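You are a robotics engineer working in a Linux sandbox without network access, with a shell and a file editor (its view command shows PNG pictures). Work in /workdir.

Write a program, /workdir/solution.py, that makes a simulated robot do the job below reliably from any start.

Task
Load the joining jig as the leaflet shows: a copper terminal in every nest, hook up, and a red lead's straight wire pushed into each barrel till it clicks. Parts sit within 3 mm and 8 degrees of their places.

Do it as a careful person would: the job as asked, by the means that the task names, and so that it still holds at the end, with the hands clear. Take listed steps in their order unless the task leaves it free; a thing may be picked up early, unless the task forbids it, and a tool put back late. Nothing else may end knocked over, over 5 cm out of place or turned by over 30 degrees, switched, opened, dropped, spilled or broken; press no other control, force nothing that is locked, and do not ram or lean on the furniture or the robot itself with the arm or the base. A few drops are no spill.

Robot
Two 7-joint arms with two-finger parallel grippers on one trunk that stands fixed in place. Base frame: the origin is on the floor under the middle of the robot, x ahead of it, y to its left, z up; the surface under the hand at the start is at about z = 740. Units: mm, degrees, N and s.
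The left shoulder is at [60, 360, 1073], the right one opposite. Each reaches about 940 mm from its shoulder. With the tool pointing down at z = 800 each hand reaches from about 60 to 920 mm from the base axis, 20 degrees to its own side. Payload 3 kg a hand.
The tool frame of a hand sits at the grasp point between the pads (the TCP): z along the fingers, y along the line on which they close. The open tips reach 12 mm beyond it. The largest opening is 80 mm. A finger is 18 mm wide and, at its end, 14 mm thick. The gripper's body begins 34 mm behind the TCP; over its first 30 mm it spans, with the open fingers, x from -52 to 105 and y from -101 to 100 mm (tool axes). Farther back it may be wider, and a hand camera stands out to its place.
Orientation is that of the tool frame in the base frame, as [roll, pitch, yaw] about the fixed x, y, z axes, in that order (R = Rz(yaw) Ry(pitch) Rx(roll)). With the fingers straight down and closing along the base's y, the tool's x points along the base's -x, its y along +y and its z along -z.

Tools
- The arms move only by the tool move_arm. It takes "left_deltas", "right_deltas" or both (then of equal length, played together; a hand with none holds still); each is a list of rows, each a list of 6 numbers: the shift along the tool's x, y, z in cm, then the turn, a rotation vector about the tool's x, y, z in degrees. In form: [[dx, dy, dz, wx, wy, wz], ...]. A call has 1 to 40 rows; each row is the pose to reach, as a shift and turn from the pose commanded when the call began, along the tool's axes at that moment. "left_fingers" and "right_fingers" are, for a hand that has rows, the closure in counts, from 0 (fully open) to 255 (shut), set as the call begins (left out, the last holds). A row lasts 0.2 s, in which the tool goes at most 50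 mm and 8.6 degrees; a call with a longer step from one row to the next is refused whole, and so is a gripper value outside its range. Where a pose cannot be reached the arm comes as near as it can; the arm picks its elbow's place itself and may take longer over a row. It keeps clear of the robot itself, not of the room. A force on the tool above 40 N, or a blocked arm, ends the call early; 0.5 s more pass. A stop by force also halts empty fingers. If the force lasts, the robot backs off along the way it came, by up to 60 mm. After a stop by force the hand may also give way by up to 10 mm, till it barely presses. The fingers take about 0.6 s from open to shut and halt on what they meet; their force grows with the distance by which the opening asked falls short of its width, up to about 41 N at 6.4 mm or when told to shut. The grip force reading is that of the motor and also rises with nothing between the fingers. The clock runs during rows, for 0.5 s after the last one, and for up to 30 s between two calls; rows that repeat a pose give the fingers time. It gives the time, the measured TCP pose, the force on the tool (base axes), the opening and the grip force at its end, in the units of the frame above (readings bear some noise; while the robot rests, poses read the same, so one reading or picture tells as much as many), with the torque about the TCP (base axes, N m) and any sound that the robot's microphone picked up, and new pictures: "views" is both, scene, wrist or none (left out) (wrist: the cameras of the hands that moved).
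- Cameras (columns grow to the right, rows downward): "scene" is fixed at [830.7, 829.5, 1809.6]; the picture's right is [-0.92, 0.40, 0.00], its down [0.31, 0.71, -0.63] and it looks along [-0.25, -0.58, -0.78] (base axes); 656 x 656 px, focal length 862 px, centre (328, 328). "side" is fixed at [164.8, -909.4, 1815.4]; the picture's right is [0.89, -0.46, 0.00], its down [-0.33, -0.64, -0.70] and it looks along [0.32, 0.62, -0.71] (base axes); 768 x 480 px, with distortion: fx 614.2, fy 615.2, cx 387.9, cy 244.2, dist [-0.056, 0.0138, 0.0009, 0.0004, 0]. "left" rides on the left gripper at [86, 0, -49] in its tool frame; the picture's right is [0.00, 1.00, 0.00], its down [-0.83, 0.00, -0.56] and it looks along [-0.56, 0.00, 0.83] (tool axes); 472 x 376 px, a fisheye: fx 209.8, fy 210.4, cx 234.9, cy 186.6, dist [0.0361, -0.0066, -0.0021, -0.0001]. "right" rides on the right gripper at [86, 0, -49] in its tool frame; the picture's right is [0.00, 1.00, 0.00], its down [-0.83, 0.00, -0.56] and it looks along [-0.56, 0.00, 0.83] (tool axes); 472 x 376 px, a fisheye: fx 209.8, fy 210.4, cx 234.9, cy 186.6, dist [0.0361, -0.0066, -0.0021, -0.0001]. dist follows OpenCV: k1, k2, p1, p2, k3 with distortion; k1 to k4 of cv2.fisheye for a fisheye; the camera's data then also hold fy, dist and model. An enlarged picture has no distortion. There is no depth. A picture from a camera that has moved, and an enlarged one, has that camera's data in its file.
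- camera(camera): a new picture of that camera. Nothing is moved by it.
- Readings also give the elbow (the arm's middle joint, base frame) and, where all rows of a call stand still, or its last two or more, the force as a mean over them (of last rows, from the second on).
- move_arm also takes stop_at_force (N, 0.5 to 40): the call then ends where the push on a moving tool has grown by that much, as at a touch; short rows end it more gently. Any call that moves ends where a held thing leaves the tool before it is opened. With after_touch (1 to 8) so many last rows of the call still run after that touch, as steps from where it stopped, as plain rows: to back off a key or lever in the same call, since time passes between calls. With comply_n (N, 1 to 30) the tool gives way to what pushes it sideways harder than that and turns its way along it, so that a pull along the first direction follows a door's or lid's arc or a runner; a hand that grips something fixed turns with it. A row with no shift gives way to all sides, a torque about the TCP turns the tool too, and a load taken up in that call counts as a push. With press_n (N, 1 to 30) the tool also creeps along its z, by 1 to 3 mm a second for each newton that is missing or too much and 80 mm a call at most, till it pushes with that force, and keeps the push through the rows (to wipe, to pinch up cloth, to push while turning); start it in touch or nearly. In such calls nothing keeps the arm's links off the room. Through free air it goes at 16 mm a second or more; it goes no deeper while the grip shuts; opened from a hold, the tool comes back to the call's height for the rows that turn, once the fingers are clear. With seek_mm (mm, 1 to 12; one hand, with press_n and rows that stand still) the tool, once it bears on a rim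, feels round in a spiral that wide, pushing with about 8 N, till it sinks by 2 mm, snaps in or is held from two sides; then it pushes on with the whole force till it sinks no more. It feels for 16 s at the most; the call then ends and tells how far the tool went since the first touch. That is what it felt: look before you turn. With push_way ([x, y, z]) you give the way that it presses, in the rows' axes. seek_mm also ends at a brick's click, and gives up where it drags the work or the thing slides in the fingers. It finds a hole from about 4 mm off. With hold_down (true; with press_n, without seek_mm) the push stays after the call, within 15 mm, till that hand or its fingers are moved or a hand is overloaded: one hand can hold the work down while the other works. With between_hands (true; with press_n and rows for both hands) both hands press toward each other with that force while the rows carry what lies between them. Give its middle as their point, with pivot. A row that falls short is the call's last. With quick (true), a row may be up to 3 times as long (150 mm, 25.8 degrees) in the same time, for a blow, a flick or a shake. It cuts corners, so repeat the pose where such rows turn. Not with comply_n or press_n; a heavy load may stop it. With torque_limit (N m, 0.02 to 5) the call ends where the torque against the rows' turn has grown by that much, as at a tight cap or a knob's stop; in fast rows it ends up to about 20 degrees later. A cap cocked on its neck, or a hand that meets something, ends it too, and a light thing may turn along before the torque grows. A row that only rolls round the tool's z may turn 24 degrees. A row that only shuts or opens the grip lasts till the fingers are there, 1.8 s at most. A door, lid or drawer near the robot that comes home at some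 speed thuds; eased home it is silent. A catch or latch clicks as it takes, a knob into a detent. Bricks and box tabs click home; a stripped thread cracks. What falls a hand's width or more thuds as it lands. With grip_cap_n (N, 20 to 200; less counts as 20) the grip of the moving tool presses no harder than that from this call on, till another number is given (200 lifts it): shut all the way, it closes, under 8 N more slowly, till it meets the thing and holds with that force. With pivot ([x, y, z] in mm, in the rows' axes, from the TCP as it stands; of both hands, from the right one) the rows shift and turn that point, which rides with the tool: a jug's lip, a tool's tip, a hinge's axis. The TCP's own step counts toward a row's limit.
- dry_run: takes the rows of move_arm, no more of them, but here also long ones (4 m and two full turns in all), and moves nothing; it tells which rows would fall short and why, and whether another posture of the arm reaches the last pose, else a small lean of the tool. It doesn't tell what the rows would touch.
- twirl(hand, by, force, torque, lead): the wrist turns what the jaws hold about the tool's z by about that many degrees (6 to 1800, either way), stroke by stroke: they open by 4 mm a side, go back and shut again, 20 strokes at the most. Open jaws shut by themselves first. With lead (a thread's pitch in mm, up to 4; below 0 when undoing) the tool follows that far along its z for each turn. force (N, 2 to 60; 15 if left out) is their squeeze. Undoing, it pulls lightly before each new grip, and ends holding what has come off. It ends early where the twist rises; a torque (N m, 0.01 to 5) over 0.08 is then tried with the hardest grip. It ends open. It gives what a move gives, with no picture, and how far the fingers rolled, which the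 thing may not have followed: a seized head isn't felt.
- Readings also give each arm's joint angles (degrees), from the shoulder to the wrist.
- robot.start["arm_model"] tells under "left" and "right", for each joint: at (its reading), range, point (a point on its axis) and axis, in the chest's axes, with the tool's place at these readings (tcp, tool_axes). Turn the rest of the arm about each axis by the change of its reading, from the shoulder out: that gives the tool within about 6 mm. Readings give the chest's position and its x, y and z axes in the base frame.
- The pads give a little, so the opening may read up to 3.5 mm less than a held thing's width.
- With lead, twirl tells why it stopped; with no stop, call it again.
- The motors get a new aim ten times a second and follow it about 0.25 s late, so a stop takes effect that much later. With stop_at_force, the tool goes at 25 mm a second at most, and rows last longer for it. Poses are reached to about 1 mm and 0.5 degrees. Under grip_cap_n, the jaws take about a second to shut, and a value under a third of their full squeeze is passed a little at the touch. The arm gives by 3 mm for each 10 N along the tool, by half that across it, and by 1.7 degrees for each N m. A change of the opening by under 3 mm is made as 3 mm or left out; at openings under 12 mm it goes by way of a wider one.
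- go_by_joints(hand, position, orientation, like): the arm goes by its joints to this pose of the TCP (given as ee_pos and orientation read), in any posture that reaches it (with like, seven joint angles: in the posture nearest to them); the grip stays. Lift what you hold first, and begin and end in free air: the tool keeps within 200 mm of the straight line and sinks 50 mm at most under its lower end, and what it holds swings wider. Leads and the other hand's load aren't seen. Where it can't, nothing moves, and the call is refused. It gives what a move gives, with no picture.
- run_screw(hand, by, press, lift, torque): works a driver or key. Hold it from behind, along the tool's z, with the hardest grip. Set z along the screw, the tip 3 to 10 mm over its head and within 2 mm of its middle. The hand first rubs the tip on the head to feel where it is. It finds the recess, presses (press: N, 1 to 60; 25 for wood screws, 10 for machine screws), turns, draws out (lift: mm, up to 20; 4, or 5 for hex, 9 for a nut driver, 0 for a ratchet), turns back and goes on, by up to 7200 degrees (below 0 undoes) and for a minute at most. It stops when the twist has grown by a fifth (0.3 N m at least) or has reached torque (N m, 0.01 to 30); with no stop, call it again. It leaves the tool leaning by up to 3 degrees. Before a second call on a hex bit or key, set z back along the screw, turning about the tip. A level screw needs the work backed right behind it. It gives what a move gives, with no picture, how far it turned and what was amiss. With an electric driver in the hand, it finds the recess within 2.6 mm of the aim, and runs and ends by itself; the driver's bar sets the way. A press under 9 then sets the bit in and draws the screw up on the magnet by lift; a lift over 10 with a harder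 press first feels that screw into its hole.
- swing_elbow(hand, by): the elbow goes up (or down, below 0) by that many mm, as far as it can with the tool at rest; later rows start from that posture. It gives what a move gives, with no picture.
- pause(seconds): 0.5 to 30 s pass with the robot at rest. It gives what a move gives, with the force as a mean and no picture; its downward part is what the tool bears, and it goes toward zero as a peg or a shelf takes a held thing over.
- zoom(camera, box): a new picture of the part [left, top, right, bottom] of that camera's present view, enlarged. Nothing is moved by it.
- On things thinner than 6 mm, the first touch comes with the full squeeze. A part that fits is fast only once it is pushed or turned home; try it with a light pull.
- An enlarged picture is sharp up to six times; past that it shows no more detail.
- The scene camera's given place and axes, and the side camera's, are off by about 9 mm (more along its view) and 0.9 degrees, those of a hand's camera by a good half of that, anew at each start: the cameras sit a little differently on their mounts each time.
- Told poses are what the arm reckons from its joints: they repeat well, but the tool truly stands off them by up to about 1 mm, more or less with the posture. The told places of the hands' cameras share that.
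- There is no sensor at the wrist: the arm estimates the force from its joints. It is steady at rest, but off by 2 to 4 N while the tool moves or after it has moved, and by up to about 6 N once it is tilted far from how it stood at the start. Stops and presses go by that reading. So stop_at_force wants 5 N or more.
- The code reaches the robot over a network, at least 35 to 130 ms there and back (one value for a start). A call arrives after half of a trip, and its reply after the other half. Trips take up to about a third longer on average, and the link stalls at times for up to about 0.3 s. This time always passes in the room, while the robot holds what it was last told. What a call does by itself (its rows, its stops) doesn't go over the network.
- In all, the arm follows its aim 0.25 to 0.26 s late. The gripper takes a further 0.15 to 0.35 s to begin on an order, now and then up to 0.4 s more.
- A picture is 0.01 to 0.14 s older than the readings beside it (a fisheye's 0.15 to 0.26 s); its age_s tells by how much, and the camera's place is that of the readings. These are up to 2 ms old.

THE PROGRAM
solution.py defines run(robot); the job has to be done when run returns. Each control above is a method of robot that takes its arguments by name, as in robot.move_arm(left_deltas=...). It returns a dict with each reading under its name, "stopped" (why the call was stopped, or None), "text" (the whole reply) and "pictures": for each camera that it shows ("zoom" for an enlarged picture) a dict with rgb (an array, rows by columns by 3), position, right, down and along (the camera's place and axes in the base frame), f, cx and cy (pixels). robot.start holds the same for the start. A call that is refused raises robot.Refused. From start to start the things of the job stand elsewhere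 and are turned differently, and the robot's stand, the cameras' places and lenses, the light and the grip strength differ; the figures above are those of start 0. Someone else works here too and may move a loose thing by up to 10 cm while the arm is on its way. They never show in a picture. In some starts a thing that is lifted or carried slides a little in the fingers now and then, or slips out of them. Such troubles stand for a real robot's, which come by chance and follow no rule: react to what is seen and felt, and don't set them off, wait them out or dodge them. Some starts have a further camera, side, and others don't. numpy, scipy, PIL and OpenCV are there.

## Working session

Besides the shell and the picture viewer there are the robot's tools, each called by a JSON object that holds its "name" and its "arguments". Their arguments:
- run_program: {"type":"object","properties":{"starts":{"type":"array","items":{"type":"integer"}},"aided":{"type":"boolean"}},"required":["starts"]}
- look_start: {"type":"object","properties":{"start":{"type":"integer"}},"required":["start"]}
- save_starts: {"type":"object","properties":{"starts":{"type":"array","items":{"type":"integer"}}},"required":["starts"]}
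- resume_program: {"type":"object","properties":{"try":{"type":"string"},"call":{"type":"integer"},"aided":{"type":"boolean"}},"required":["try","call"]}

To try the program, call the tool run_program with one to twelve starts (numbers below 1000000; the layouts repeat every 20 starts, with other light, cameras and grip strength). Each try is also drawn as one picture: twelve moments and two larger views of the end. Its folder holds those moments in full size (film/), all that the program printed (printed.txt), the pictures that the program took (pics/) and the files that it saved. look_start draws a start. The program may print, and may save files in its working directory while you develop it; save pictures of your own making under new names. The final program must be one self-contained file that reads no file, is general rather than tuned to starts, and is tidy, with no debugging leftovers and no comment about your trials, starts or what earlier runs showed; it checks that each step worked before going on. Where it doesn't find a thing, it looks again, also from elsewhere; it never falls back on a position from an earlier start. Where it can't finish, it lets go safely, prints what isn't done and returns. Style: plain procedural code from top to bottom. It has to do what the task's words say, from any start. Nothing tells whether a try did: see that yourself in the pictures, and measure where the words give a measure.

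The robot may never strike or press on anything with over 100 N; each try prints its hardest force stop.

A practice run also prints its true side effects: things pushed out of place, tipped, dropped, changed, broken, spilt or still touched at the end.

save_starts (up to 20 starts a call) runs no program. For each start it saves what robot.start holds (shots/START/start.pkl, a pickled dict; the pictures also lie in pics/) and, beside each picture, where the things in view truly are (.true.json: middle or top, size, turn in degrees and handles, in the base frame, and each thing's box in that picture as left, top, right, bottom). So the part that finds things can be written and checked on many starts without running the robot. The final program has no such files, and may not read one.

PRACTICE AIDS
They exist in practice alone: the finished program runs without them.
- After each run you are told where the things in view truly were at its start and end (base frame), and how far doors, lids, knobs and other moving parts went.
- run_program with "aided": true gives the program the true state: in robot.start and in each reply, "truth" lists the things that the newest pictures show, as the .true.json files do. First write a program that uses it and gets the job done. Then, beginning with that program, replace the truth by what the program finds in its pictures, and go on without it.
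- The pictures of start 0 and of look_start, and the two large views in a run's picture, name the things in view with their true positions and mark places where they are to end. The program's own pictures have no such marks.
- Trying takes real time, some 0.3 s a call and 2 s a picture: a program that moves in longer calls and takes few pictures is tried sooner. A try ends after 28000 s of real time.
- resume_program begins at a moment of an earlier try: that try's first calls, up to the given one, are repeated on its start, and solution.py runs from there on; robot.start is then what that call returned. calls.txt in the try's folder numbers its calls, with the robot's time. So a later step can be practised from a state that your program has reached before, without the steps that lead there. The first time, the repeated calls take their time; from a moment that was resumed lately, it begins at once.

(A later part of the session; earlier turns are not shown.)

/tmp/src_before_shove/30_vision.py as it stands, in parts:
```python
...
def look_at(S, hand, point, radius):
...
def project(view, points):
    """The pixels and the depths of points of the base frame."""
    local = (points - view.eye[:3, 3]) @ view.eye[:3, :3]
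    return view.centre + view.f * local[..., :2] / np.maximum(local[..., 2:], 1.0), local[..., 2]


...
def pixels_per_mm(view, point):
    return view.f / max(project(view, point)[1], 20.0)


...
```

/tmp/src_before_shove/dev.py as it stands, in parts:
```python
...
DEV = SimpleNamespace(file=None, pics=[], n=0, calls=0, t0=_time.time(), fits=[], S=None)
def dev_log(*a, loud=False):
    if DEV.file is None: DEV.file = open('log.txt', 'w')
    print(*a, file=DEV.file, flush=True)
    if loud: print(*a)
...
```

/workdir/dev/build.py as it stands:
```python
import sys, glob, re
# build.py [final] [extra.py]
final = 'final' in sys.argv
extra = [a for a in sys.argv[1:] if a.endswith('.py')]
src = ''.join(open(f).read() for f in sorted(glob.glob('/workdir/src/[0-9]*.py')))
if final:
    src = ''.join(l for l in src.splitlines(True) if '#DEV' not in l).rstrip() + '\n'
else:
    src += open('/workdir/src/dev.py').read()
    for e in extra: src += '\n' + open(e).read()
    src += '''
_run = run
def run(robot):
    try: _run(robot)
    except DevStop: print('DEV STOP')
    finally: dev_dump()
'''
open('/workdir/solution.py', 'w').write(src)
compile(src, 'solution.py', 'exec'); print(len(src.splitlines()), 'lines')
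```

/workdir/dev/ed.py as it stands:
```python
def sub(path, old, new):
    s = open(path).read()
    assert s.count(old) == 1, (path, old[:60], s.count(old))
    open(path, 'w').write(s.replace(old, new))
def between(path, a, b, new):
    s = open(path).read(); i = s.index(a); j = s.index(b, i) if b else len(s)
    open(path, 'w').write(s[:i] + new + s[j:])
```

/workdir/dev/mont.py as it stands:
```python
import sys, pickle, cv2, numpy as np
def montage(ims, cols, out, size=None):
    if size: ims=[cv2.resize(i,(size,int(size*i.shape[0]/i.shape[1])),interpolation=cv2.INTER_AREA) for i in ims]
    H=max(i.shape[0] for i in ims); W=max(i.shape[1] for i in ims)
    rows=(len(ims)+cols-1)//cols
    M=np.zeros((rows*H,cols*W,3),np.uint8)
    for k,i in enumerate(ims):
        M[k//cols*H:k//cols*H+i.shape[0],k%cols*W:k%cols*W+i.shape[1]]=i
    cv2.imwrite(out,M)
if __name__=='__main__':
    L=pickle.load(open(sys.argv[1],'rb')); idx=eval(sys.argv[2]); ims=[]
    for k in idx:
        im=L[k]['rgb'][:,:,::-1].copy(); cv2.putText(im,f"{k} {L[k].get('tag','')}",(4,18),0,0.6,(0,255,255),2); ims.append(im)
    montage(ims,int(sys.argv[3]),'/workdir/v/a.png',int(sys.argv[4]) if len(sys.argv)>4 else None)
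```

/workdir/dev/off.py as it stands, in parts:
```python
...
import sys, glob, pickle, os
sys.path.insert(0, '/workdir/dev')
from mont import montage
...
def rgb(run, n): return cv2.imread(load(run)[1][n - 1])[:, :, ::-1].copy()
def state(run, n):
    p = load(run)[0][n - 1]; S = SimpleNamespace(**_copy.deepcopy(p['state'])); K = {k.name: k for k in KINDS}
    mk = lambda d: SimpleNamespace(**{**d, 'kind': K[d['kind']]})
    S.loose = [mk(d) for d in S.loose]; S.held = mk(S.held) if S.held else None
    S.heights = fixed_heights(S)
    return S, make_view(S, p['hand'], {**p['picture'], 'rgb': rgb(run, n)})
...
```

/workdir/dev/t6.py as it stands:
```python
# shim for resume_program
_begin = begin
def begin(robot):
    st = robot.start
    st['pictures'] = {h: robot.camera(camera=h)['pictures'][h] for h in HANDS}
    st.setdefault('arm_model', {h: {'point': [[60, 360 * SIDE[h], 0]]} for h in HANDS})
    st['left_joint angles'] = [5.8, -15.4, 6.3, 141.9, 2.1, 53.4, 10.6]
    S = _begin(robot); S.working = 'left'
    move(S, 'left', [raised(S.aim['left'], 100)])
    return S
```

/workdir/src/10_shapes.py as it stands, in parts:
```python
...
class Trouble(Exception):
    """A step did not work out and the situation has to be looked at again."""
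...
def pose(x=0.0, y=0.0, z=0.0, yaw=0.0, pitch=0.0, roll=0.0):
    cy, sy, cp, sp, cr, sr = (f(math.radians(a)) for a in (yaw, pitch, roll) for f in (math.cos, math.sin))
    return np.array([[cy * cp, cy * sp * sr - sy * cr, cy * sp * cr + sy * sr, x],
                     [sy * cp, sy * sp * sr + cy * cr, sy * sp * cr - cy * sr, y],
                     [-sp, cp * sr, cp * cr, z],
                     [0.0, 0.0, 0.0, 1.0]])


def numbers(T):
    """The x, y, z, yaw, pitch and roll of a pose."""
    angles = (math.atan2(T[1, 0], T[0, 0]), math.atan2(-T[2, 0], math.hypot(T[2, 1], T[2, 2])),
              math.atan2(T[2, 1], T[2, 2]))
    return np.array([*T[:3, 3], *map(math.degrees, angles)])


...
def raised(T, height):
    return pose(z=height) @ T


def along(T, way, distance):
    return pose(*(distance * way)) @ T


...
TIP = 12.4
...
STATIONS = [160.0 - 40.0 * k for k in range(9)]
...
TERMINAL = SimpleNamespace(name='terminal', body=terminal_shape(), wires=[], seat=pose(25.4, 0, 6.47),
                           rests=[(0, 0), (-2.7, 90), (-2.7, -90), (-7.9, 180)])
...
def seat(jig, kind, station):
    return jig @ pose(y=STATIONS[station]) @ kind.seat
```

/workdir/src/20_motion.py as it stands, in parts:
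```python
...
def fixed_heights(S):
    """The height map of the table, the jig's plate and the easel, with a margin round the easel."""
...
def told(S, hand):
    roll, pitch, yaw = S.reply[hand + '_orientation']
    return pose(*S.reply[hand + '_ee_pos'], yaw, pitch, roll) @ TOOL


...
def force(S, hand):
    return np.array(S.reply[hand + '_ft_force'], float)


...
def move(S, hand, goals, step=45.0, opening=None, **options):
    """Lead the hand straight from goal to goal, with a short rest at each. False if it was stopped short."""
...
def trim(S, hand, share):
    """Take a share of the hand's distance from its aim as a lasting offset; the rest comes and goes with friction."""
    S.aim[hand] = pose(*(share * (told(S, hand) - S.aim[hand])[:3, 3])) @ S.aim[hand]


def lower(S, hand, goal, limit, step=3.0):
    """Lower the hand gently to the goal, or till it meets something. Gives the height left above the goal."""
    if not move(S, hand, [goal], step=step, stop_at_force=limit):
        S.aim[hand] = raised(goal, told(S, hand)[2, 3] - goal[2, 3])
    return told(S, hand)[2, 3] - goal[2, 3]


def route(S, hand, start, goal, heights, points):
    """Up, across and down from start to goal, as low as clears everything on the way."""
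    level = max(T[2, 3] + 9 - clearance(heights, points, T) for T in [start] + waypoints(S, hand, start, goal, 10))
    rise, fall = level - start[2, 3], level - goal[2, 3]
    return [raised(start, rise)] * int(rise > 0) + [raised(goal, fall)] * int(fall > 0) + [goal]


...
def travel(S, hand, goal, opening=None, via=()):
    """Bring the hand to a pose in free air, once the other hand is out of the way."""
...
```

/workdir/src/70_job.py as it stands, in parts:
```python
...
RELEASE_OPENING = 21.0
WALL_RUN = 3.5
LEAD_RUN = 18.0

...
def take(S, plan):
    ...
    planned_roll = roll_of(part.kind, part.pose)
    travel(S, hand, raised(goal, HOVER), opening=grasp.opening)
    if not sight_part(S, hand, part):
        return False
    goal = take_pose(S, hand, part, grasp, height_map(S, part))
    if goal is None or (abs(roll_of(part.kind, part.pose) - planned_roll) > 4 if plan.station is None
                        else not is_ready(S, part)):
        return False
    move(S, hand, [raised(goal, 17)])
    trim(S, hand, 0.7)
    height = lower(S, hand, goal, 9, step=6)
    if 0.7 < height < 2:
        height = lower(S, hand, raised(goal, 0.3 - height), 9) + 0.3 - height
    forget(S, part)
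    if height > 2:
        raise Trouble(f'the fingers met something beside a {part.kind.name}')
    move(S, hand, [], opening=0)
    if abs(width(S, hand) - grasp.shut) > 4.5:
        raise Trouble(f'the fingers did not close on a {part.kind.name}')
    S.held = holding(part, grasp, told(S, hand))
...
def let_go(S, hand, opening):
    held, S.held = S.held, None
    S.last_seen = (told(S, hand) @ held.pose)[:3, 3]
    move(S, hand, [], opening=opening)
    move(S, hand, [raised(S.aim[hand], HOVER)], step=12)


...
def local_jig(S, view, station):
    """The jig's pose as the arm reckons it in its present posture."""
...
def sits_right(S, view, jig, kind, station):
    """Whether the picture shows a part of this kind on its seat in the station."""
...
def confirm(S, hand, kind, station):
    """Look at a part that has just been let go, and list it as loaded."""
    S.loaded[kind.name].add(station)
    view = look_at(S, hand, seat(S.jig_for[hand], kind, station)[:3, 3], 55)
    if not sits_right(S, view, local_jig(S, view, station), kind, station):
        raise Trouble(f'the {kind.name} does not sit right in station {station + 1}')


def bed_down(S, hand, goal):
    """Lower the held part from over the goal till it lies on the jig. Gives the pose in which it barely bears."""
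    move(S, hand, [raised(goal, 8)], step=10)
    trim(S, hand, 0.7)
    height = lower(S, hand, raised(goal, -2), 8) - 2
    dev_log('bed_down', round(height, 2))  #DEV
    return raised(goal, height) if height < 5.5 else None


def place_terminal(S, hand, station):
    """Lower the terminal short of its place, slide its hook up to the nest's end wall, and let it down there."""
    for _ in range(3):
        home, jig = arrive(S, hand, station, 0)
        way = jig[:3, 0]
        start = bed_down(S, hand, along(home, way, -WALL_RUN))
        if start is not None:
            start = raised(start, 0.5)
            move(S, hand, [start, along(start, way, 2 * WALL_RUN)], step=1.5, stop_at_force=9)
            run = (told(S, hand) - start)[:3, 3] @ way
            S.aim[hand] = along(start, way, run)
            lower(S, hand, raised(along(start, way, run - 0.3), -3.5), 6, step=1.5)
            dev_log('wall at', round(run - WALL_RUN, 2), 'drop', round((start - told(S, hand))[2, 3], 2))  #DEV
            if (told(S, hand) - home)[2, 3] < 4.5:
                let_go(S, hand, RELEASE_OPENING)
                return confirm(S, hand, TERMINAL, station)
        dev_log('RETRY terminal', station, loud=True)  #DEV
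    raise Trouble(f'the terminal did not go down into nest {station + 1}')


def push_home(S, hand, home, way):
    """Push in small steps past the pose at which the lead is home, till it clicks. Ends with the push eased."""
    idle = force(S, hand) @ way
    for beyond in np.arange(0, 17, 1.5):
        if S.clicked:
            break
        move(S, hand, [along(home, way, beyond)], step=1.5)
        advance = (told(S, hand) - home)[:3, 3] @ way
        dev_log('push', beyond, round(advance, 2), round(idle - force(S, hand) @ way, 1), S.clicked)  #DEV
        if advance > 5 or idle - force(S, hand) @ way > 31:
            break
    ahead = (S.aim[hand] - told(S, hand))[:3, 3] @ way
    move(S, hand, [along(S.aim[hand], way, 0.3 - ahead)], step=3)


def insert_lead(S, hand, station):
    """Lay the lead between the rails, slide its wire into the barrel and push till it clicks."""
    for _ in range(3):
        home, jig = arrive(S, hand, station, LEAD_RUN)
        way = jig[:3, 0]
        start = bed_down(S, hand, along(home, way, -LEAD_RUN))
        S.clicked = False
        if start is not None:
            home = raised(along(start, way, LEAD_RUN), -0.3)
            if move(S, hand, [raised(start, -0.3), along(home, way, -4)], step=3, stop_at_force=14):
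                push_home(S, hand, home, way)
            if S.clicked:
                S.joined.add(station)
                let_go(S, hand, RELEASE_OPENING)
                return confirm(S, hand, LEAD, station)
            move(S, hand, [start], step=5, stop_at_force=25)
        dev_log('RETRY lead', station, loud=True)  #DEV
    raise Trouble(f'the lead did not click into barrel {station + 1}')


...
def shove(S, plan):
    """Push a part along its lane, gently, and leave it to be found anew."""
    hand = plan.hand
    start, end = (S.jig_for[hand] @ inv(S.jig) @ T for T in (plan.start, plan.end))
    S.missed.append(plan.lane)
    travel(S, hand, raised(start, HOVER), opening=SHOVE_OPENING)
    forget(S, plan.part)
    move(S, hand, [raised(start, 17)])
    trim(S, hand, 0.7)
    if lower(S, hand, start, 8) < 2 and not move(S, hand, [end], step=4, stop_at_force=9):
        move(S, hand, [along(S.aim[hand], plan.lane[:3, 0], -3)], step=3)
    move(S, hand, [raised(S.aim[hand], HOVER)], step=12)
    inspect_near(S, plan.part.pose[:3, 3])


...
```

{"name": "resume_program", "arguments": {"try": "022_start100", "call": 182}}

```text
start 100: the program ran to its end; ended at 1181 s after 647 calls; force stops 2, the hardest at 51 N; side effects: none; picture: runs/024_start100/film.png
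truly, at the start (base frame, mm): large copper terminal middle [430.0, 199.0, 747.0], turned -109.0 degrees; large copper terminal middle [498.0, 250.0, 747.0], turned -108.0 degrees; large copper terminal middle [534.0, 368.0, 747.0], turned -46.0 degrees; large copper terminal middle [572.0, 225.0, 747.0], turned -101.0 degrees; large copper terminal middle [539.0, 304.0, 747.0], turned -111.0 degrees; large copper terminal middle [649.0, 262.0, 747.0], turned -61.0 degrees; large copper terminal middle [787.0, 226.0, 747.0], turned -117.0 degrees; large copper terminal middle [780.0, 310.0, 747.0], turned -59.0 degrees; large copper terminal middle [686.0, 324.0, 747.0], turned -113.0 degrees; thick red lead middle [520.0, -284.0, 746.0], turned -94.0 degrees; thick red lead middle [517.0, -334.0, 746.0], turned -107.0 degrees; thick red lead middle [499.0, -412.0, 746.0], turned -88.0 degrees; thick red lead middle [693.0, -213.0, 746.0], turned -96.0 degrees; thick red lead middle [597.0, -277.0, 746.0], turned -137.0 degrees; thick red lead middle [599.0, -420.0, 746.0], turned -127.0 degrees; thick red lead middle [672.0, -276.0, 746.0], turned -70.0 degrees
truly, at the end (base frame, mm): large copper terminal middle [604.0, -180.0, 759.0], turned -90.0 degrees; large copper terminal middle [604.0, -140.0, 759.0], turned -90.0 degrees; large copper terminal middle [604.0, 21.0, 759.0], turned -90.0 degrees; large copper terminal middle [604.0, -100.0, 759.0], turned -90.0 degrees; large copper terminal middle [604.0, -59.0, 762.0], turned -90.0 degrees; large copper terminal middle [604.0, -19.0, 759.0], turned -90.0 degrees; large copper terminal middle [604.0, 101.0, 759.0], turned -90.0 degrees; large copper terminal middle [604.0, 141.0, 759.0], turned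 -90.0 degrees; large copper terminal middle [604.0, 61.0, 759.0], turned -90.0 degrees; thick red lead middle [565.0, -182.0, 757.0], turned -90.0 degrees; thick red lead middle [565.0, -142.0, 757.0], turned -90.0 degrees; thick red lead middle [565.0, 58.0, 757.0], turned -90.0 degrees; thick red lead middle [565.0, -21.0, 757.0], turned -90.0 degrees; thick red lead middle [565.0, -102.0, 757.0], turned -90.0 degrees; thick red lead middle [565.0, 139.0, 757.0], turned -90.0 degrees; thick red lead middle [565.0, 18.0, 757.0], turned -90.0 degrees
Trouble: the part slipped out of the fingers.
Trouble: the part slipped out of the fingers.
SHOVE right [603. -58. 758.  -6.  14.  -1.] [-15. -39.  25.  90.] [ 59. -39.  25.  90.]
SHOVE right [604. -58. 757.  -7.  13.  -1.] [-14. -38.  25.  90.] [ 60. -38.  25.  90.]
SHOVE right [604. -57. 757.  -9.  10.  -0.] [-14. -38.  25.  90.] [ 60. -38.  25.  90.]
SHOVE right [603. -57. 757.  -9.  10.  -0.] [-15. -38.  25.  90.] [ 59. -38.  25.  90.]
Trouble: the part slipped out of the fingers.
SHOVE right [603. -57. 757.  -9.   9.  -0.] [-15. -38.  25.  90.] [ 59. -38.  25.  90.]
SHOVE right [604. -57. 757.  -9.   9.  -1.] [-14. -38.  25.  90.] [ 60. -38.  25.  90.]
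SHOVE right [603. -57. 757.  -9.   9.  -0.] [-15. -38.  25.  90.] [ 59. -38.  25.  90.]
SHOVE right [604. -57. 757.  -8.  12.  -2.] [-14. -38.  25.  90.] [ 60. -38.  25.  90.]
Trouble: the part slipped out of the fingers.
SHOVE right [604. -57. 757.  -9.  10.  -1.] [-14. -38.  25.  90.] [ 60. -38.  25.  90.]
SHOVE right [603. -58. 759.  -3.  18.  -1.] [ 15. -14.  29.   0.] [  15. -203.   29.    0.]
SHOVE right [604. -57. 757.  -9.   9.  -0.] [-14. -38.  25.  90.] [ 60. -38.  25.  90.]
SHOVE right [ 603.  -59.  762.    0.   12. -178.] [  14.  -65.   29. -180.] [  14.  204.   29. -180.]
Not done: no terminal seated in stations [6].
Not done: no lead seated in stations [6].
real time 663 cpu 60 calls 645 pictures 207 clock 1181.2
```

```bash
cd /workdir && grep -n -B12 "TROUBLE" runs/024_start100/log.txt | grep -v "picture\|^--" | sed 's/J \[[^]]*\]//' | cut -c1-230 | head -64; grep -A9 "^SHOVE" runs/024_start100/log.txt | sed 's/J \[[^]]*\]//' | cut -c1-200 | head -22
```

```text
185-sight_part lead [ 1.05  0.27  0.04 -0.56 -0.02 -3.61] roll -3.6 0.86 0.94
186-  #113 t=423 l n=6 to [417.7 -58.8 812.6  -0.7 -30.    0. ] err [-0.4 -0.1  0.4 -0.   0.2 -0. ] F [1.3, -1.4, -1.8] w 59.7 0.0  {'left_fingers': 64} 
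188-gauge [455.3 -58.3 746.6   0.2  -0.3   3.2] 0.91
189-PLAN lead 0 left [603. -59. 759.   1.  19.  -1.] relay {'point': (-12, 0, 0), 'turn': 0, 'pitch': -17, 'roll': 0, 'opening': 24.5}
190-  #115 t=425 l n=5 to [590.7 -59.1 803.2   1.2 -17.    0. ] err [-0.3  0.5  0.3  0.1  0.1  0. ] F [1.2, -0.4, -3.2] w 24.7 0.1  {'left_fingers': 177} 
192-sight_part terminal [-1.65 -1.21 -0.    2.54  0.01  0.13] roll -1.3 0.67 0.74
193-  #117 t=426 l n=2 to [589.1 -60.9 790.2   3.8 -17.    0. ] err [-0.1  0.1 -0.  -0.2  0.1 -0.2] F [1.1, -0.6, -1.6] w 24.7 0.0   
194-  #118 t=427 l n=4 to [589.1 -60.9 773.2   3.8 -17.    0. ] err [-0.2  0.3  0.  -0.2  0.1 -0.2] F [0.0, -0.4, -0.5] w 24.7 0.0  {'stop_at_force': 9} 
195-  #119 t=429 l n=1 to [589.1 -60.9 773.2   3.8 -17.    0. ] err [-0.1  0.4  0.2 -0.3  0.1 -0.3] F [1.3, 1.4, -0.6] w 9.6 42.9  {'left_fingers': 255} 
196-  #120 t=430 l n=7 to [ 437.1 -139.3  795.6   -0.7  -30.     1.1] err [115.7  78.1 -82.7   4.1  11.4   1.5] F [1.6, -0.5, -1.7] w 0.0 33.1   STOP stops so far: 1, the hardest at 51 N stopped in row 4 (left hand): the force on 
197:TROUBLE load lead 0 the part slipped out of the fingers (call 120)
211-recognise terminal [603.3 -56.9 757.   -9.2   8.1   0.6] 0.75 0.59
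212-surveyed 13 loose, lost 0
213-PLAN lead 0 right [603. -57. 757.  -9.   8.   1.] relay {'point': (-12, 0, 0), 'turn': 180, 'pitch': 0, 'roll': 0, 'opening': 24.5}
214-  #132 t=454 r n=24 to [592.1 -54.9 805.  150.1   0.    0. ] err [ 0.3 -0.7  0.5  0.3  0.1  0. ] F [0.7, -1.7, 1.2] w 24.9 0.0  {'right_fingers': 177}  stops so far: 1, the hardest at 51 N
215-  #133 t=455 r n=4 to [591.6 -55.  798.8 170.8  -0.    0. ] err [ 0.7 -1.   0.2  0.1  0.1  0.1] F [-0.5, -0.6, 0.9] w 24.9 0.1  {'right_fingers': 177}  stops so far: 1, the hardest at 51 N
217-sight_part terminal [-0.75 -2.22  0.04  8.64  0.03 -0.23] roll 0.4 0.85 0.9
218-  #135 t=456 r n=3 to [590.3 -58.9 785.9 179.4  -0.    0. ] err [ 0.7 -0.8  0.3 -0.1  0.1  0.1] F [-0.7, -1.0, -0.4] w 24.9 0.1    stops so far: 1, the hardest at 51 N
219-  #136 t=458 r n=4 to [590.3 -58.9 768.9 179.4  -0.    0. ] err [ 0.5  0.1  0.4 -0.1  0.1  0.1] F [-1.0, -1.2, -0.8] w 24.9 0.1  {'stop_at_force': 9}  stops so far: 1, the hardest at 51 N
220-  #137 t=459 r n=1 to [590.3 -58.9 768.9 179.4  -0.    0. ] err [ 0.5  0.4  0.5  0.3 -0.  -0.1] F [-1.2, -2.4, -0.7] w 9.6 42.3  {'right_fingers': 255}  stops so far: 1, the hardest at 51 N
221-  #138 t=461 r n=7 to [ 438.6   20.9  793.6 -180.     8.2    0.3] err [-56.3  30.  -11.1  -0.5  -2.9  -0.3] F [-2.2, 0.3, -0.9] w 0.0 33.6   STOP stops so far: 1, the hardest at 51 N stopped in row 5 (right hand): the held thi
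222:TROUBLE load lead 0 the part slipped out of the fingers (call 138)
686-recognise terminal [603.4 -57.7 757.5  -7.5  11.6  -1.3] 0.77 0.6
687-surveyed 2 loose, lost 0
688-PLAN terminal 5 right [603. -58. 758.  -7.  12.  -1.] relay {'point': (-12, 0, 0), 'turn': 180, 'pitch': 0, 'roll': 0, 'opening': 24.5}
689-  #426 t=875 r n=24 to [592.  -55.9 806.1 151.7   0.    0. ] err [ 0.3 -0.4 -0.3  0.3  0.1 -0. ] F [-0.7, -0.7, -0.2] w 24.4 0.0  {'right_fingers': 177}  stops so far: 1, the hardest at 51 N
690-  #427 t=876 r n=4 to [591.7 -56.1 800.  172.5  -0.    0. ] err [-0.2 -0.4  0.7  0.2  0.2  0.1] F [-1.3, 0.9, -0.1] w 24.4 0.1  {'right_fingers': 177}  stops so far: 1, the hardest at 51 N
692-sight_part terminal [-1.34 -1.15  0.04  6.82  0.   -0.15] roll -1.5 0.87 0.93
693-  #429 t=878 r n=2 to [590.1 -58.5 787.1 179.3  -0.    0. ] err [-0.1  0.  -0.1 -0.1  0.2  0.1] F [-1.6, 0.5, 0.2] w 24.4 0.1    stops so far: 1, the hardest at 51 N
694-  #430 t=879 r n=4 to [590.1 -58.5 770.1 179.3  -0.    0. ] err [-0.8  0.1  0.2 -0.2  0.2  0.1] F [-0.8, 1.0, -0.2] w 24.4 0.1  {'stop_at_force': 9}  stops so far: 1, the hardest at 51 N
695-  #431 t=880 r n=1 to [590.1 -58.5 770.1 179.3  -0.    0. ] err [-0.8  0.5  0.3  0.2  0.2 -0. ] F [0.0, 0.4, 0.0] w 9.8 42.9  {'right_fingers': 255}  stops so far: 1, the hardest at 51 N
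696-  #432 t=882 r n=7 to [439.2  20.6 793.8 179.7  11.9  -1.5] err [-145.2   79.6  -37.9   -0.3  -11.6    1.5] F [-3.9, -1.3, 6.0] w 0.0 30.3   STOP stops so far: 2, the hardest at 51 N stopped in row 3 (right hand): the force on
697:TROUBLE load terminal 5 the part slipped out of the fingers (call 432)
881-recognise terminal [604.  -56.9 756.5  -8.9  10.   -0.7] 0.76 0.59
882-surveyed 2 loose, lost 0
883-PLAN terminal 5 right [604. -57. 756.  -9.  10.  -1.] relay {'point': (-12, 0, 0), 'turn': 180, 'pitch': 0, 'roll': 0, 'opening': 24.5}
884-  #542 t=1037 r n=24 to [592.6 -54.9 804.8 150.4   0.    0. ] err [-0.8  0.2 -0.2  0.4  0.3 -0.1] F [-0.7, 1.4, -0.5] w 24.8 0.1  {'right_fingers': 177}  stops so far: 2, the hardest at 51 N
885-  #543 t=1039 r n=4 to [592.3 -55.1 798.6 171.1  -0.    0. ] err [ 0.  -0.7  0.2  0.2  0.4 -0.1] F [-0.7, -0.9, -0.1] w 24.8 0.0  {'right_fingers': 177}  stops so far: 2, the hardest at 51 N
887-sight_part terminal [ 0.54 -1.54  0.02  8.09  0.03  0.01] roll -0.7 0.76 0.82
888-  #545 t=1040 r n=3 to [592.5 -58.3 785.7 179.2  -0.    0. ] err [-0.3  0.3 -0.1  0.3  0.3  0. ] F [-0.6, -1.8, -1.4] w 24.8 0.0    stops so far: 2, the hardest at 51 N
889-  #546 t=1042 r n=4 to [592.5 -58.3 768.7 179.2  -0.    0. ] err [-0.5 -0.3  0.2  0.3  0.3  0. ] F [-0.2, -1.2, -1.5] w 24.8 0.0  {'stop_at_force': 9}  stops so far: 2, the hardest at 51 N
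890-  #547 t=1043 r n=1 to [592.5 -58.3 768.7 179.2  -0.    0. ] err [-1.4  0.6  1.5  0.3  0.4 -0.1] F [2.3, -3.3, 0.7] w 9.9 43.1  {'right_fingers': 255}  stops so far: 2, the hardest at 51 N
891-  #548 t=1044 r n=7 to [440.   20.7 794.8 179.9  10.4  -0.8] err [-109.3   58.4  -21.9   -0.6   -7.3    0.4] F [0.0, -1.2, -0.8] w 0.0 32.7   STOP stops so far: 2, the hardest at 51 N stopped in row 4 (right hand): the held th
892:TROUBLE load terminal 5 the part slipped out of the fingers (call 548)
SHOVE right [603. -58. 758.  -6.  14.  -1.] [-15. -39.  25.  90.] [ 59. -39.  25.  90.]
  #153 t=484 r n=16 to [562.9 -58.  805.2  90.   -0.    0. ] err [-0.4  0.  -0.2  0.3  0.1  0.1] F [-2.1, 0.4, -0.4] w 5.8 0.0  {'right_fingers': 239}  stops so far: 1, the hardest at 51 N
  #154 t=485 r n=2 to [562.9 -58.  792.2  90.   -0.    0. ] err [ 0.2  0.3 -0.4  0.2  0.1  0.1] F [-0.8, -0.7, 0.3] w 5.8 0.0    stops so far: 1, the hardest at 51 N
  #155 t=487 r n=7 to [562.9 -58.  775.2  90.   -0.    0. ] err [-0.  -0.1  0.   0.2  0.1  0.1] F [-0.1, -1.3, -0.9] w 5.8 0.0  {'stop_at_force': 8}  stops so far: 1, the hardest at 51 N
  #156 t=488 r n=20 to [636.9 -58.  775.2  90.   -0.    0. ] err [-0.1 72.3  0.2  0.1  0.2  0.2] F [-2.6, -1.5, -0.5] w 5.5 0.1  {'stop_at_force': 9} STOP stops so far: 1, the hardest at 51 N stopped 
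  #157 t=490 r n=3 to [561.6 -58.1 775.4  90.1   0.2   0.2] err [-0.2 -0.5  0.   0.  -0.1 -0.1] F [0.1, -0.6, -1.0] w 5.8 0.0    stops so far: 1, the hardest at 51 N
  #158 t=491 r n=4 to [561.6 -58.1 805.4  90.1   0.2   0.2] err [-0.1 -0.4 -0.1  0.1 -0.1 -0.1] F [-0.3, 0.7, -0.2] w 5.8 0.0    stops so far: 1, the hardest at 51 N
  #159 t=494 r n=12 to [568.7 -22.7 846.9  20.    0.    0. ] err [ 0.7 -0.3 -0.2 -0.1 -0.2  0.2] F [0.2, -0.9, -1.4] w 80.0 0.1  {'right_fingers': 0}  stops so far: 1, the hardest at 51 N
  #160 picture 66
local_jig 4 [ 0.02 -0.43 -0.5   0.08  0.05 -0.01] 0.99
--
SHOVE right [604. -58. 757.  -7.  13.  -1.] [-14. -38.  25.  90.] [ 60. -38.  25.  90.]
  #167 t=507 r n=16 to [563.7 -57.5 805.2  90.   -0.    0. ] err [ 0.  -0.8 -0.3  0.1 -0.1 -0.3] F [-0.1, -0.3, -1.5] w 6.0 0.1  {'right_fingers': 239}  stops so far: 1, the hardest at 51 N
  #168 t=508 r n=2 to [563.7 -57.5 792.2  90.   -0.    0. ] err [ 0.3 -0.4  0.   0.  -0.1 -0.3] F [-0.4, -0.8, -0.3] w 6.0 0.0    stops so far: 1, the hardest at 51 N
  #169 t=510 r n=7 to [563.7 -57.5 775.2  90.   -0.    0. ] err [ 0.6  0.3  0.4  0.  -0.1 -0.3] F [-1.1, -2.2, 0.3] w 6.0 0.0  {'stop_at_force': 8}  stops so far: 1, the hardest at 51 N
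  #170 t=511 r n=20 to [637.6 -57.5 775.2  90.   -0.    0. ] err [ 0.4 73.1  0.6  0.   0.  -0.2] F [-2.9, -1.9, 0.6] w 5.7 0.1  {'stop_at_force': 9} STOP stops so far: 1, the hardest at 51 N stopped i
  #171 t=512 r n=3 to [561.5 -57.1 775.8  90.   -0.   -0.2] err [-0.4 -0.8 -0.1 -0.  -0.1 -0.1] F [-0.8, -0.7, -0.4] w 6.0 0.1    stops so far: 1, the hardest at 51 N
  #172 t=514 r n=4 to [561.5 -57.1 805.8  90.   -0.   -0.2] err [-0.5 -0.8 -0.6 -0.  -0.1 -0.1] F [-1.2, -0.5, -0.8] w 6.0 0.1    stops so far: 1, the hardest at 51 N
  #173 t=517 r n=12 to [568.7 -22.7 846.9  20.    0.    0. ] err [ 0.5 -0.9 -0.2  0.  -0.3  0.2] F [0.5, -0.8, -0.4] w 80.0 0.0  {'right_fingers': 0}  stops so far: 1, the hardest at 51 N
  #174 picture 70
local_jig 4 [ 0.06 -0.24 -0.25  0.07  0.06 -0.01] 0.99
--
```

```bash
cd /workdir && cat > dev/wall.py <<'E'
import glob,re,sys,numpy as np
np.set_printoptions(suppress=True,linewidth=200,precision=2)
rows=[];names=[]
def vec(l,k): return np.array(re.search(k+r' \[([^\]]*)\]',l).group(1).replace(',',' ').split(),float)
for f in sorted(sum((glob.glob(f'runs/{p}*/log.txt') for p in sys.argv[1:]),[])):
    L=open(f).read().split('\n')
    for i,l in enumerate(L):
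        if l.startswith('wall at') and L[i-3].startswith('bed_down'):
            w,d=float(l.split()[2]),float(l.split()[4]); b=float(L[i-3].split()[1])
            idle=vec(L[i-5],'F'); 
            s=next((x for x in L[i:i+7] if x.startswith('sits')),None)
            if not s: continue
            rows.append([b,w,d,b+0.5-d,*(vec(L[i-4],'F')-idle),'STOP' in L[i-4],*(vec(L[i-2],'F')-idle),*vec(L[i-2],'err')[:3],'STOP' in L[i-2],*(vec(L[i-1],'F')-idle),'STOP' in L[i-1],vec(s.replace('[',' s ['),'s')[0]]); names.append(f.split('/')[1]+':'+s.split()[2])
a=np.array(rows,float); print(len(a)); print('bed wall drop final | Fbed xyz stop | Fslide xyz err xyz stop | Flow xyz stop | sits x')
print(np.percentile(a,[0,1,10,50,90,99,100],axis=0)); print(a.mean(0))
for n,r in zip(names,a):
    if n=='022_start100:5': print(n,'\n',r)
for k in np.argsort(-a[:,1])[:8]: print(names[k],a[k])
E
python3 dev/wall.py 013 014 015 016 017 018 019 020 021 022
```

```text
394
bed wall drop final | Fbed xyz stop | Fslide xyz err xyz stop | Flow xyz stop | sits x
[[-0.88 -3.23 -1.19 -1.34 -3.4  -3.5  -1.6   0.   -9.   -4.   -3.2  -6.7  -1.3  -1.1   0.   -9.8  -3.3  -2.8   0.   -1.61]
 [-0.7  -0.38 -0.62 -1.09 -2.71 -3.11 -0.64  0.   -8.61 -2.83 -2.3  -3.9  -1.1  -0.91  0.   -9.31 -2.6  -2.01  0.   -0.42]
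 [-0.35  0.47  0.3  -0.55 -1.2  -1.2   1.53  0.   -7.5  -1.3  -1.   -3.   -0.6  -0.7   0.   -5.6  -1.2  -1.2   0.   -0.24]
 [ 0.15  1.23  0.6  -0.07  0.2   0.2   3.75  0.   -4.7   0.3   0.6  -2.3  -0.2  -0.4   0.   -1.1   0.2   0.15  1.   -0.05]
 [ 0.82  1.96  1.2   0.75  1.6   1.7   5.4   1.   -0.7   2.1   2.6  -1.5   0.2   0.17  1.    0.3   1.6   4.27  1.    0.15]
 [ 2.7   2.88  1.71  3.97  3.1   3.21  6.41  1.    0.91  4.01  3.51 -0.59  0.6   0.91  1.    1.4   3.81  7.41  1.    0.45]
 [ 4.17  3.22  2.2   4.4   4.7   4.3   6.9   1.    1.8   5.    4.5  -0.3   0.9   1.5   1.    2.5   5.3   8.1   1.    1.12]]
[ 0.22  1.21  0.67  0.05  0.2   0.24  3.58  0.14 -4.23  0.37  0.68 -2.28 -0.18 -0.31  0.36 -1.78  0.2   0.69  0.87 -0.05]
022_start100:5 
 [-0.04  1.44  0.8  -0.34  2.6  -1.    3.6   0.   -5.8  -1.3   1.9  -2.1  -0.1  -0.1   0.   -0.7  -1.6   0.7   1.   -1.61]
014_start22:4 [ 3.35  3.22 -0.19  4.04  0.1   1.6  -1.1   1.   -1.3   0.3   1.4  -0.3  -0.4   0.5   0.    0.5   0.6   1.1   1.   -0.09]
019_start53:8 [ 2.56  3.07 -1.01  4.07 -1.3   0.1  -1.6   1.   -3.9  -0.3  -1.1  -0.4  -0.4   1.    0.   -0.8  -0.2  -1.3   1.    0.06]
014_start22:8 [ 3.66  2.97 -0.2   4.36  0.7  -1.2  -1.1   1.   -3.3  -1.2   0.3  -0.5  -1.2   0.5   0.    1.4   0.6  -1.    1.   -0.22]
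019_start89:2 [ 0.48  2.91  1.69 -0.71  0.3   0.7   2.3   0.   -2.   -0.3   0.6  -0.6   0.2   0.6   0.   -0.5   0.6   0.2   1.    0.11]
014_start24:5 [ 3.5   2.88 -0.4   4.4  -0.3  -0.3  -0.6   1.   -3.3   0.8   0.8  -0.5  -1.3   0.8   0.   -0.4  -0.4  -0.8   1.    0.19]
016_start35:8 [-0.6   2.74  0.5  -0.6   2.2   1.4   3.3   0.   -1.6   0.3  -0.1  -0.8   0.4  -0.4   0.   -0.8   0.6  -0.4   1.    0.04]
016_start34:2 [-0.3   2.44  1.31 -1.11  2.   -0.1   3.8   0.   -2.9  -0.4  -0.7  -1.1  -0.6  -0.3   0.   -0.7   0.2  -0.3   1.   -0.05]
014_start37:0 [ 0.38  2.43  1.11 -0.23 -0.4   0.2   3.6   0.   -3.   -0.9  -1.5  -1.1  -0.   -0.7   0.   -3.2   1.2   0.7   1.   -0.11]
```

```bash
cd /workdir && python3 - <<'E'
import sys; sys.path.insert(0,'/workdir/dev')
from off import *
S,v=state('22_100',59)
open('dev/t7.py','w').write(open('dev/t6.py').read().replace("    move(S, 'left', [raised(S.aim['left'], 100)])\n","")+f'''
def run(robot):
    S = begin(robot); hand = 'left'
    S.jig = S.jig_for[hand] = np.array({S.jig_for['left'].tolist()}); S.mount[hand] = np.array({S.mount['left'].tolist()})
    S.table = {S.table}; S.heights = fixed_heights(S); S.loaded = {S.loaded}
    place = seat(S.jig, TERMINAL, 5)
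    here = S.aim[hand]
    for limit in (6, 12, 20, 30):
        top = place @ pose(-14, 0, 5 + TIP)
        travel(S, hand, raised(top, 25), opening=0)
        dev_log('limit', limit, 'left', lower(S, hand, raised(top, -8), limit, step=2) - 8, force(S, hand), loud=True)
        move(S, hand, [raised(top, 30)])
        travel(S, hand, here, opening=21)
        view = look_at(S, hand, place[:3, 3], 55)
        ok = sits_right(S, view, local_jig(S, view, 5), TERMINAL, 5)
        dev_log('sits', ok, loud=True)
        if ok: break
''')
E
python3 dev/build.py dev/t7.py
```

```text
1831 lines
```

{"name": "resume_program", "arguments": {"try": "022_start100", "call": 182}}

```text
start 100: the program ran to its end; ended at 290 s after 22 calls; force stops 0; side effects: none; picture: runs/025_start100/film.png
truly, at the start (base frame, mm): large copper terminal middle [430.0, 199.0, 747.0], turned -109.0 degrees; large copper terminal middle [498.0, 250.0, 747.0], turned -108.0 degrees; large copper terminal middle [534.0, 368.0, 747.0], turned -46.0 degrees; large copper terminal middle [572.0, 225.0, 747.0], turned -101.0 degrees; large copper terminal middle [539.0, 304.0, 747.0], turned -111.0 degrees; large copper terminal middle [649.0, 262.0, 747.0], turned -61.0 degrees; large copper terminal middle [787.0, 226.0, 747.0], turned -117.0 degrees; large copper terminal middle [780.0, 310.0, 747.0], turned -59.0 degrees; large copper terminal middle [686.0, 324.0, 747.0], turned -113.0 degrees; thick red lead middle [520.0, -284.0, 746.0], turned -94.0 degrees; thick red lead middle [517.0, -334.0, 746.0], turned -107.0 degrees; thick red lead middle [499.0, -412.0, 746.0], turned -88.0 degrees; thick red lead middle [693.0, -213.0, 746.0], turned -96.0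 degrees; thick red lead middle [597.0, -277.0, 746.0], turned -137.0 degrees; thick red lead middle [599.0, -420.0, 746.0], turned -127.0 degrees; thick red lead middle [672.0, -276.0, 746.0], turned -70.0 degrees
truly, at the end (base frame, mm): large copper terminal middle [430.0, 199.0, 747.0], turned -109.0 degrees; large copper terminal middle [498.0, 250.0, 747.0], turned -108.0 degrees; large copper terminal middle [604.0, 20.0, 759.0], turned -90.0 degrees; large copper terminal middle [572.0, 225.0, 747.0], turned -101.0 degrees; large copper terminal middle [604.0, -60.0, 762.0], turned -89.0 degrees; large copper terminal middle [604.0, -20.0, 759.0], turned -90.0 degrees; large copper terminal middle [604.0, 100.0, 759.0], turned -90.0 degrees; large copper terminal middle [604.0, 141.0, 759.0], turned -90.0 degrees; large copper terminal middle [604.0, 60.0, 759.0], turned -90.0 degrees; thick red lead middle [520.0, -284.0, 746.0], turned -94.0 degrees; thick red lead middle [517.0, -334.0, 746.0], turned -107.0 degrees; thick red lead middle [499.0, -412.0, 746.0], turned -88.0 degrees; thick red lead middle [693.0, -213.0, 746.0], turned -96.0 degrees; thick red lead middle [597.0, -277.0, 746.0], turned -137.0 degrees; thick red lead middle [599.0, -420.0, 746.0], turned -127.0 degrees; thick red lead middle [672.0, -276.0, 746.0], turned -70.0 degrees
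limit 6 left 10.714700221305407 [ 0.3  0.5 -0.3]
sits False
limit 12 left 10.81470022130543 [ 1.1 -1.2 -0.5]
sits False
limit 20 left 10.914700221305338 [ 1.8  0.7 -0.6]
sits False
limit 30 left 10.614700221305384 [ 1.7 -0.5  2.1]
sits False
real time 18 cpu 1 calls 20 pictures 4 clock 289.5
```

```bash
cd /workdir && grep -n "limit\|stop_at_force" runs/025_start100/log.txt | sed 's/J \[[^]]*\]//' | cut -c1-330 | head -8; python3 - <<'E'
import sys; sys.path.insert(0,'/workdir/dev')
from off import *
ims=[]
for run,n in (('22_100',88),('22_100',91),('22_100',92),('22_100',110),('22_100',97),('22_100',104)):
    S,v=state(run,n); px=project(v,seat(S.jig,TERMINAL,5)[:3,3]+(3,0,0))[0]; r=int(32*pixels_per_mm(v,seat(S.jig,TERMINAL,5)[:3,3]))
    im=rgb(run,n)[:,:,::-1]; im=cv2.getRectSubPix(np.ascontiguousarray(im),(2*r,2*r),tuple(map(float,px)))
    ims.append(cv2.resize((255*(im/255.)**0.7).astype('u1'),(500,500),interpolation=cv2.INTER_CUBIC))
montage(ims,3,'/workdir/v/a.png',None)
E
```

```text
2:  #2 t=264 l n=18 to [589.2 -60.5 765.9  -0.1  -0.1   0. ] err [ 0.3  0.1 18.7 -0.1  0.1 -0.1] F [0.3, 0.5, -0.3] w 0.0 30.2  {'stop_at_force': 6} STOP stopped in row 10 (left hand): the force on the tool changed by as much as was asked; the commanded pose now lies on the row's line, as far along as the tool got
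3:limit 6 left 10.714700221305407 [ 0.3  0.5 -0.3]
11:  #7 t=271 l n=18 to [589.2 -60.5 765.9  -0.1  -0.1   0. ] err [ 1.  -0.5 18.8 -0.   0.1 -0.1] F [1.1, -1.2, -0.5] w 0.0 33.2  {'stop_at_force': 12} STOP stopped in row 12 (left hand): the force on the tool changed by as much as was asked; the commanded pose now lies on the row's line, as far along as the tool got
12:limit 12 left 10.81470022130543 [ 1.1 -1.2 -0.5]
20:  #12 t=279 l n=18 to [589.2 -60.5 765.9  -0.1  -0.1   0. ] err [ 1.3 -0.4 18.9 -0.   0.2 -0.1] F [1.8, 0.7, -0.6] w 0.0 33.4  {'stop_at_force': 20} STOP stopped in row 14 (left hand): the force on the tool changed by as much as was asked; the commanded pose now lies on the row's line, as far along as the tool got
21:limit 20 left 10.914700221305338 [ 1.8  0.7 -0.6]
29:  #17 t=287 l n=18 to [589.2 -60.5 765.9  -0.1  -0.1   0. ] err [ 0.7 -0.4 18.6  0.1  0.2 -0.1] F [1.7, -0.5, 2.1] w 0.0 33.3  {'stop_at_force': 30} STOP stopped in row 16 (left hand): the force on the tool changed by as much as was asked; the commanded pose now lies on the row's line, as far along as the tool got
30:limit 30 left 10.614700221305384 [ 1.7 -0.5  2.1]
```

View /workdir/v/a.png

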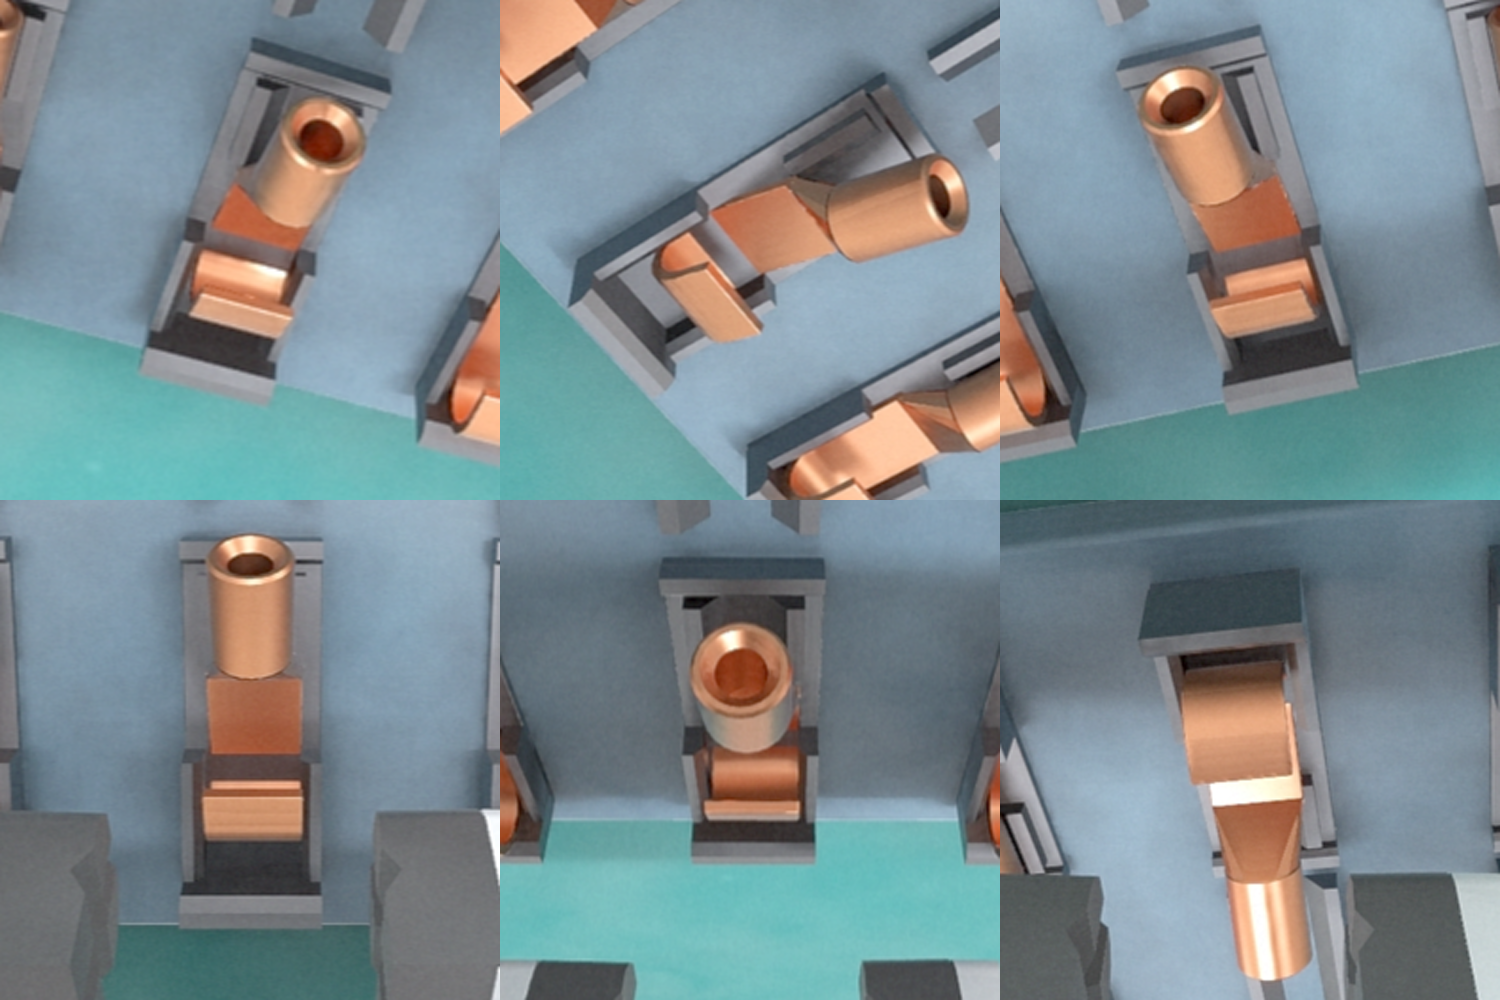

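```bash
cd /workdir && python3 - <<'E'
import sys; sys.path.insert(0,'dev')
from ed import sub, between
between('src/70_job.py','def bed_down(','def push_home(','''def place_terminal(S, hand, station):
    """Lower the terminal with its hook along the nest's end wall, and let go just before its thin strip bears."""
    for _ in range(3):
        home, jig = arrive(S, hand, station, 0)
        goal = raised(along(home, jig[:3, 0], 0.9), 1.5)
        height = descend(S, hand, goal, 7, 7, step=2)
        dev_log('placed', round(height, 2), ((told(S, hand) - home)[:3, 3] @ jig[:3, :3]).round(2))  #DEV
        if height < 3:
            let_go(S, hand, RELEASE_OPENING)
            return confirm(S, hand, TERMINAL, station)
        dev_log('RETRY terminal', station, loud=True)  #DEV
    raise Trouble(f'the terminal did not go down into nest {station + 1}')


''')
sub('src/70_job.py','''        start = bed_down(S, hand, along(home, way, -LEAD_RUN))
        S.clicked = False
        if start is not None:
            home = raised(along(start, way, LEAD_RUN), -0.3)
            if move(S, hand, [raised(start, -0.3), along(home, way, -4)], step=3, stop_at_force=14):
''','''        height = descend(S, hand, raised(along(home, way, -LEAD_RUN), -2), 10, 8) - 2
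        dev_log('bed_down', round(height, 2))  #DEV
        S.clicked = False
        if height < 5.5:
            home = raised(home, height - 0.3)
            start = along(home, way, -LEAD_RUN)
            if move(S, hand, [start, along(home, way, -4)], step=3, stop_at_force=14):
''')
sub('src/70_job.py',"            move(S, hand, [start], step=5, stop_at_force=25)","            move(S, hand, [raised(start, 0.3)], step=5, stop_at_force=25)")
sub('src/70_job.py','WALL_RUN = 3.5\n','')
sub('src/70_job.py','''    move(S, hand, [raised(goal, 17)])
    trim(S, hand, 0.7)
    height = lower(S, hand, goal, 9, step=6)
''','''    height = descend(S, hand, goal, 17, 9, step=6)
''')
sub('src/70_job.py','''    move(S, hand, [raised(start, 17)])
    trim(S, hand, 0.7)
    if lower(S, hand, start, 8) < 2 and''','''    if descend(S, hand, start, 17, 8) < 2 and''')
sub('src/20_motion.py','''def route(''','''def descend(S, hand, goal, height, limit, step=3.0):
    """Line the hand up at a height over the goal, and lower it from there."""
    move(S, hand, [raised(goal, height)], step=15)
    trim(S, hand, 0.7)
    return lower(S, hand, goal, limit, step)


def route(''')
E
cat > dev/t5.py <<'E'
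# fault injection: drop held parts over loaded stations
import random as _random
DEV.max_troubles, DEV.max_calls = 30, 2200
_arrive = arrive
def arrive(S, hand, station, back):
    if not hasattr(DEV, 'rng'):
        DEV.rng = _random.Random(int(abs(S.jig[0, 3]) * 1000))
        DEV.todo = {('terminal', k) for k in DEV.rng.sample(range(2, 9), 2)} | {('lead', k) for k in DEV.rng.sample(range(1, 9), 2)}
    if (S.held.kind.name, station) in DEV.todo:
        DEV.todo.remove((S.held.kind.name, station)); r = DEV.rng
        kind, jig = S.held.kind, S.jig_for[hand]
        T = jig @ pose(r.uniform(-30, 30), STATIONS[station] + r.uniform(12, 45), 27, r.uniform(-20, 20)) @ inv(S.held.pose)
        travel(S, hand, T)
        dev_log('INJECT', kind.name, numbers(inv(jig) @ told(S, hand) @ S.held.pose).round(0), loud=True)
        held = S.held; S.held = None
        move(S, hand, [], opening=30)
        S.held = held
        move(S, hand, [], opening=0)
    return _arrive(S, hand, station, back)
E
python3 dev/build.py dev/t5.py
```

```text
1813 lines
```

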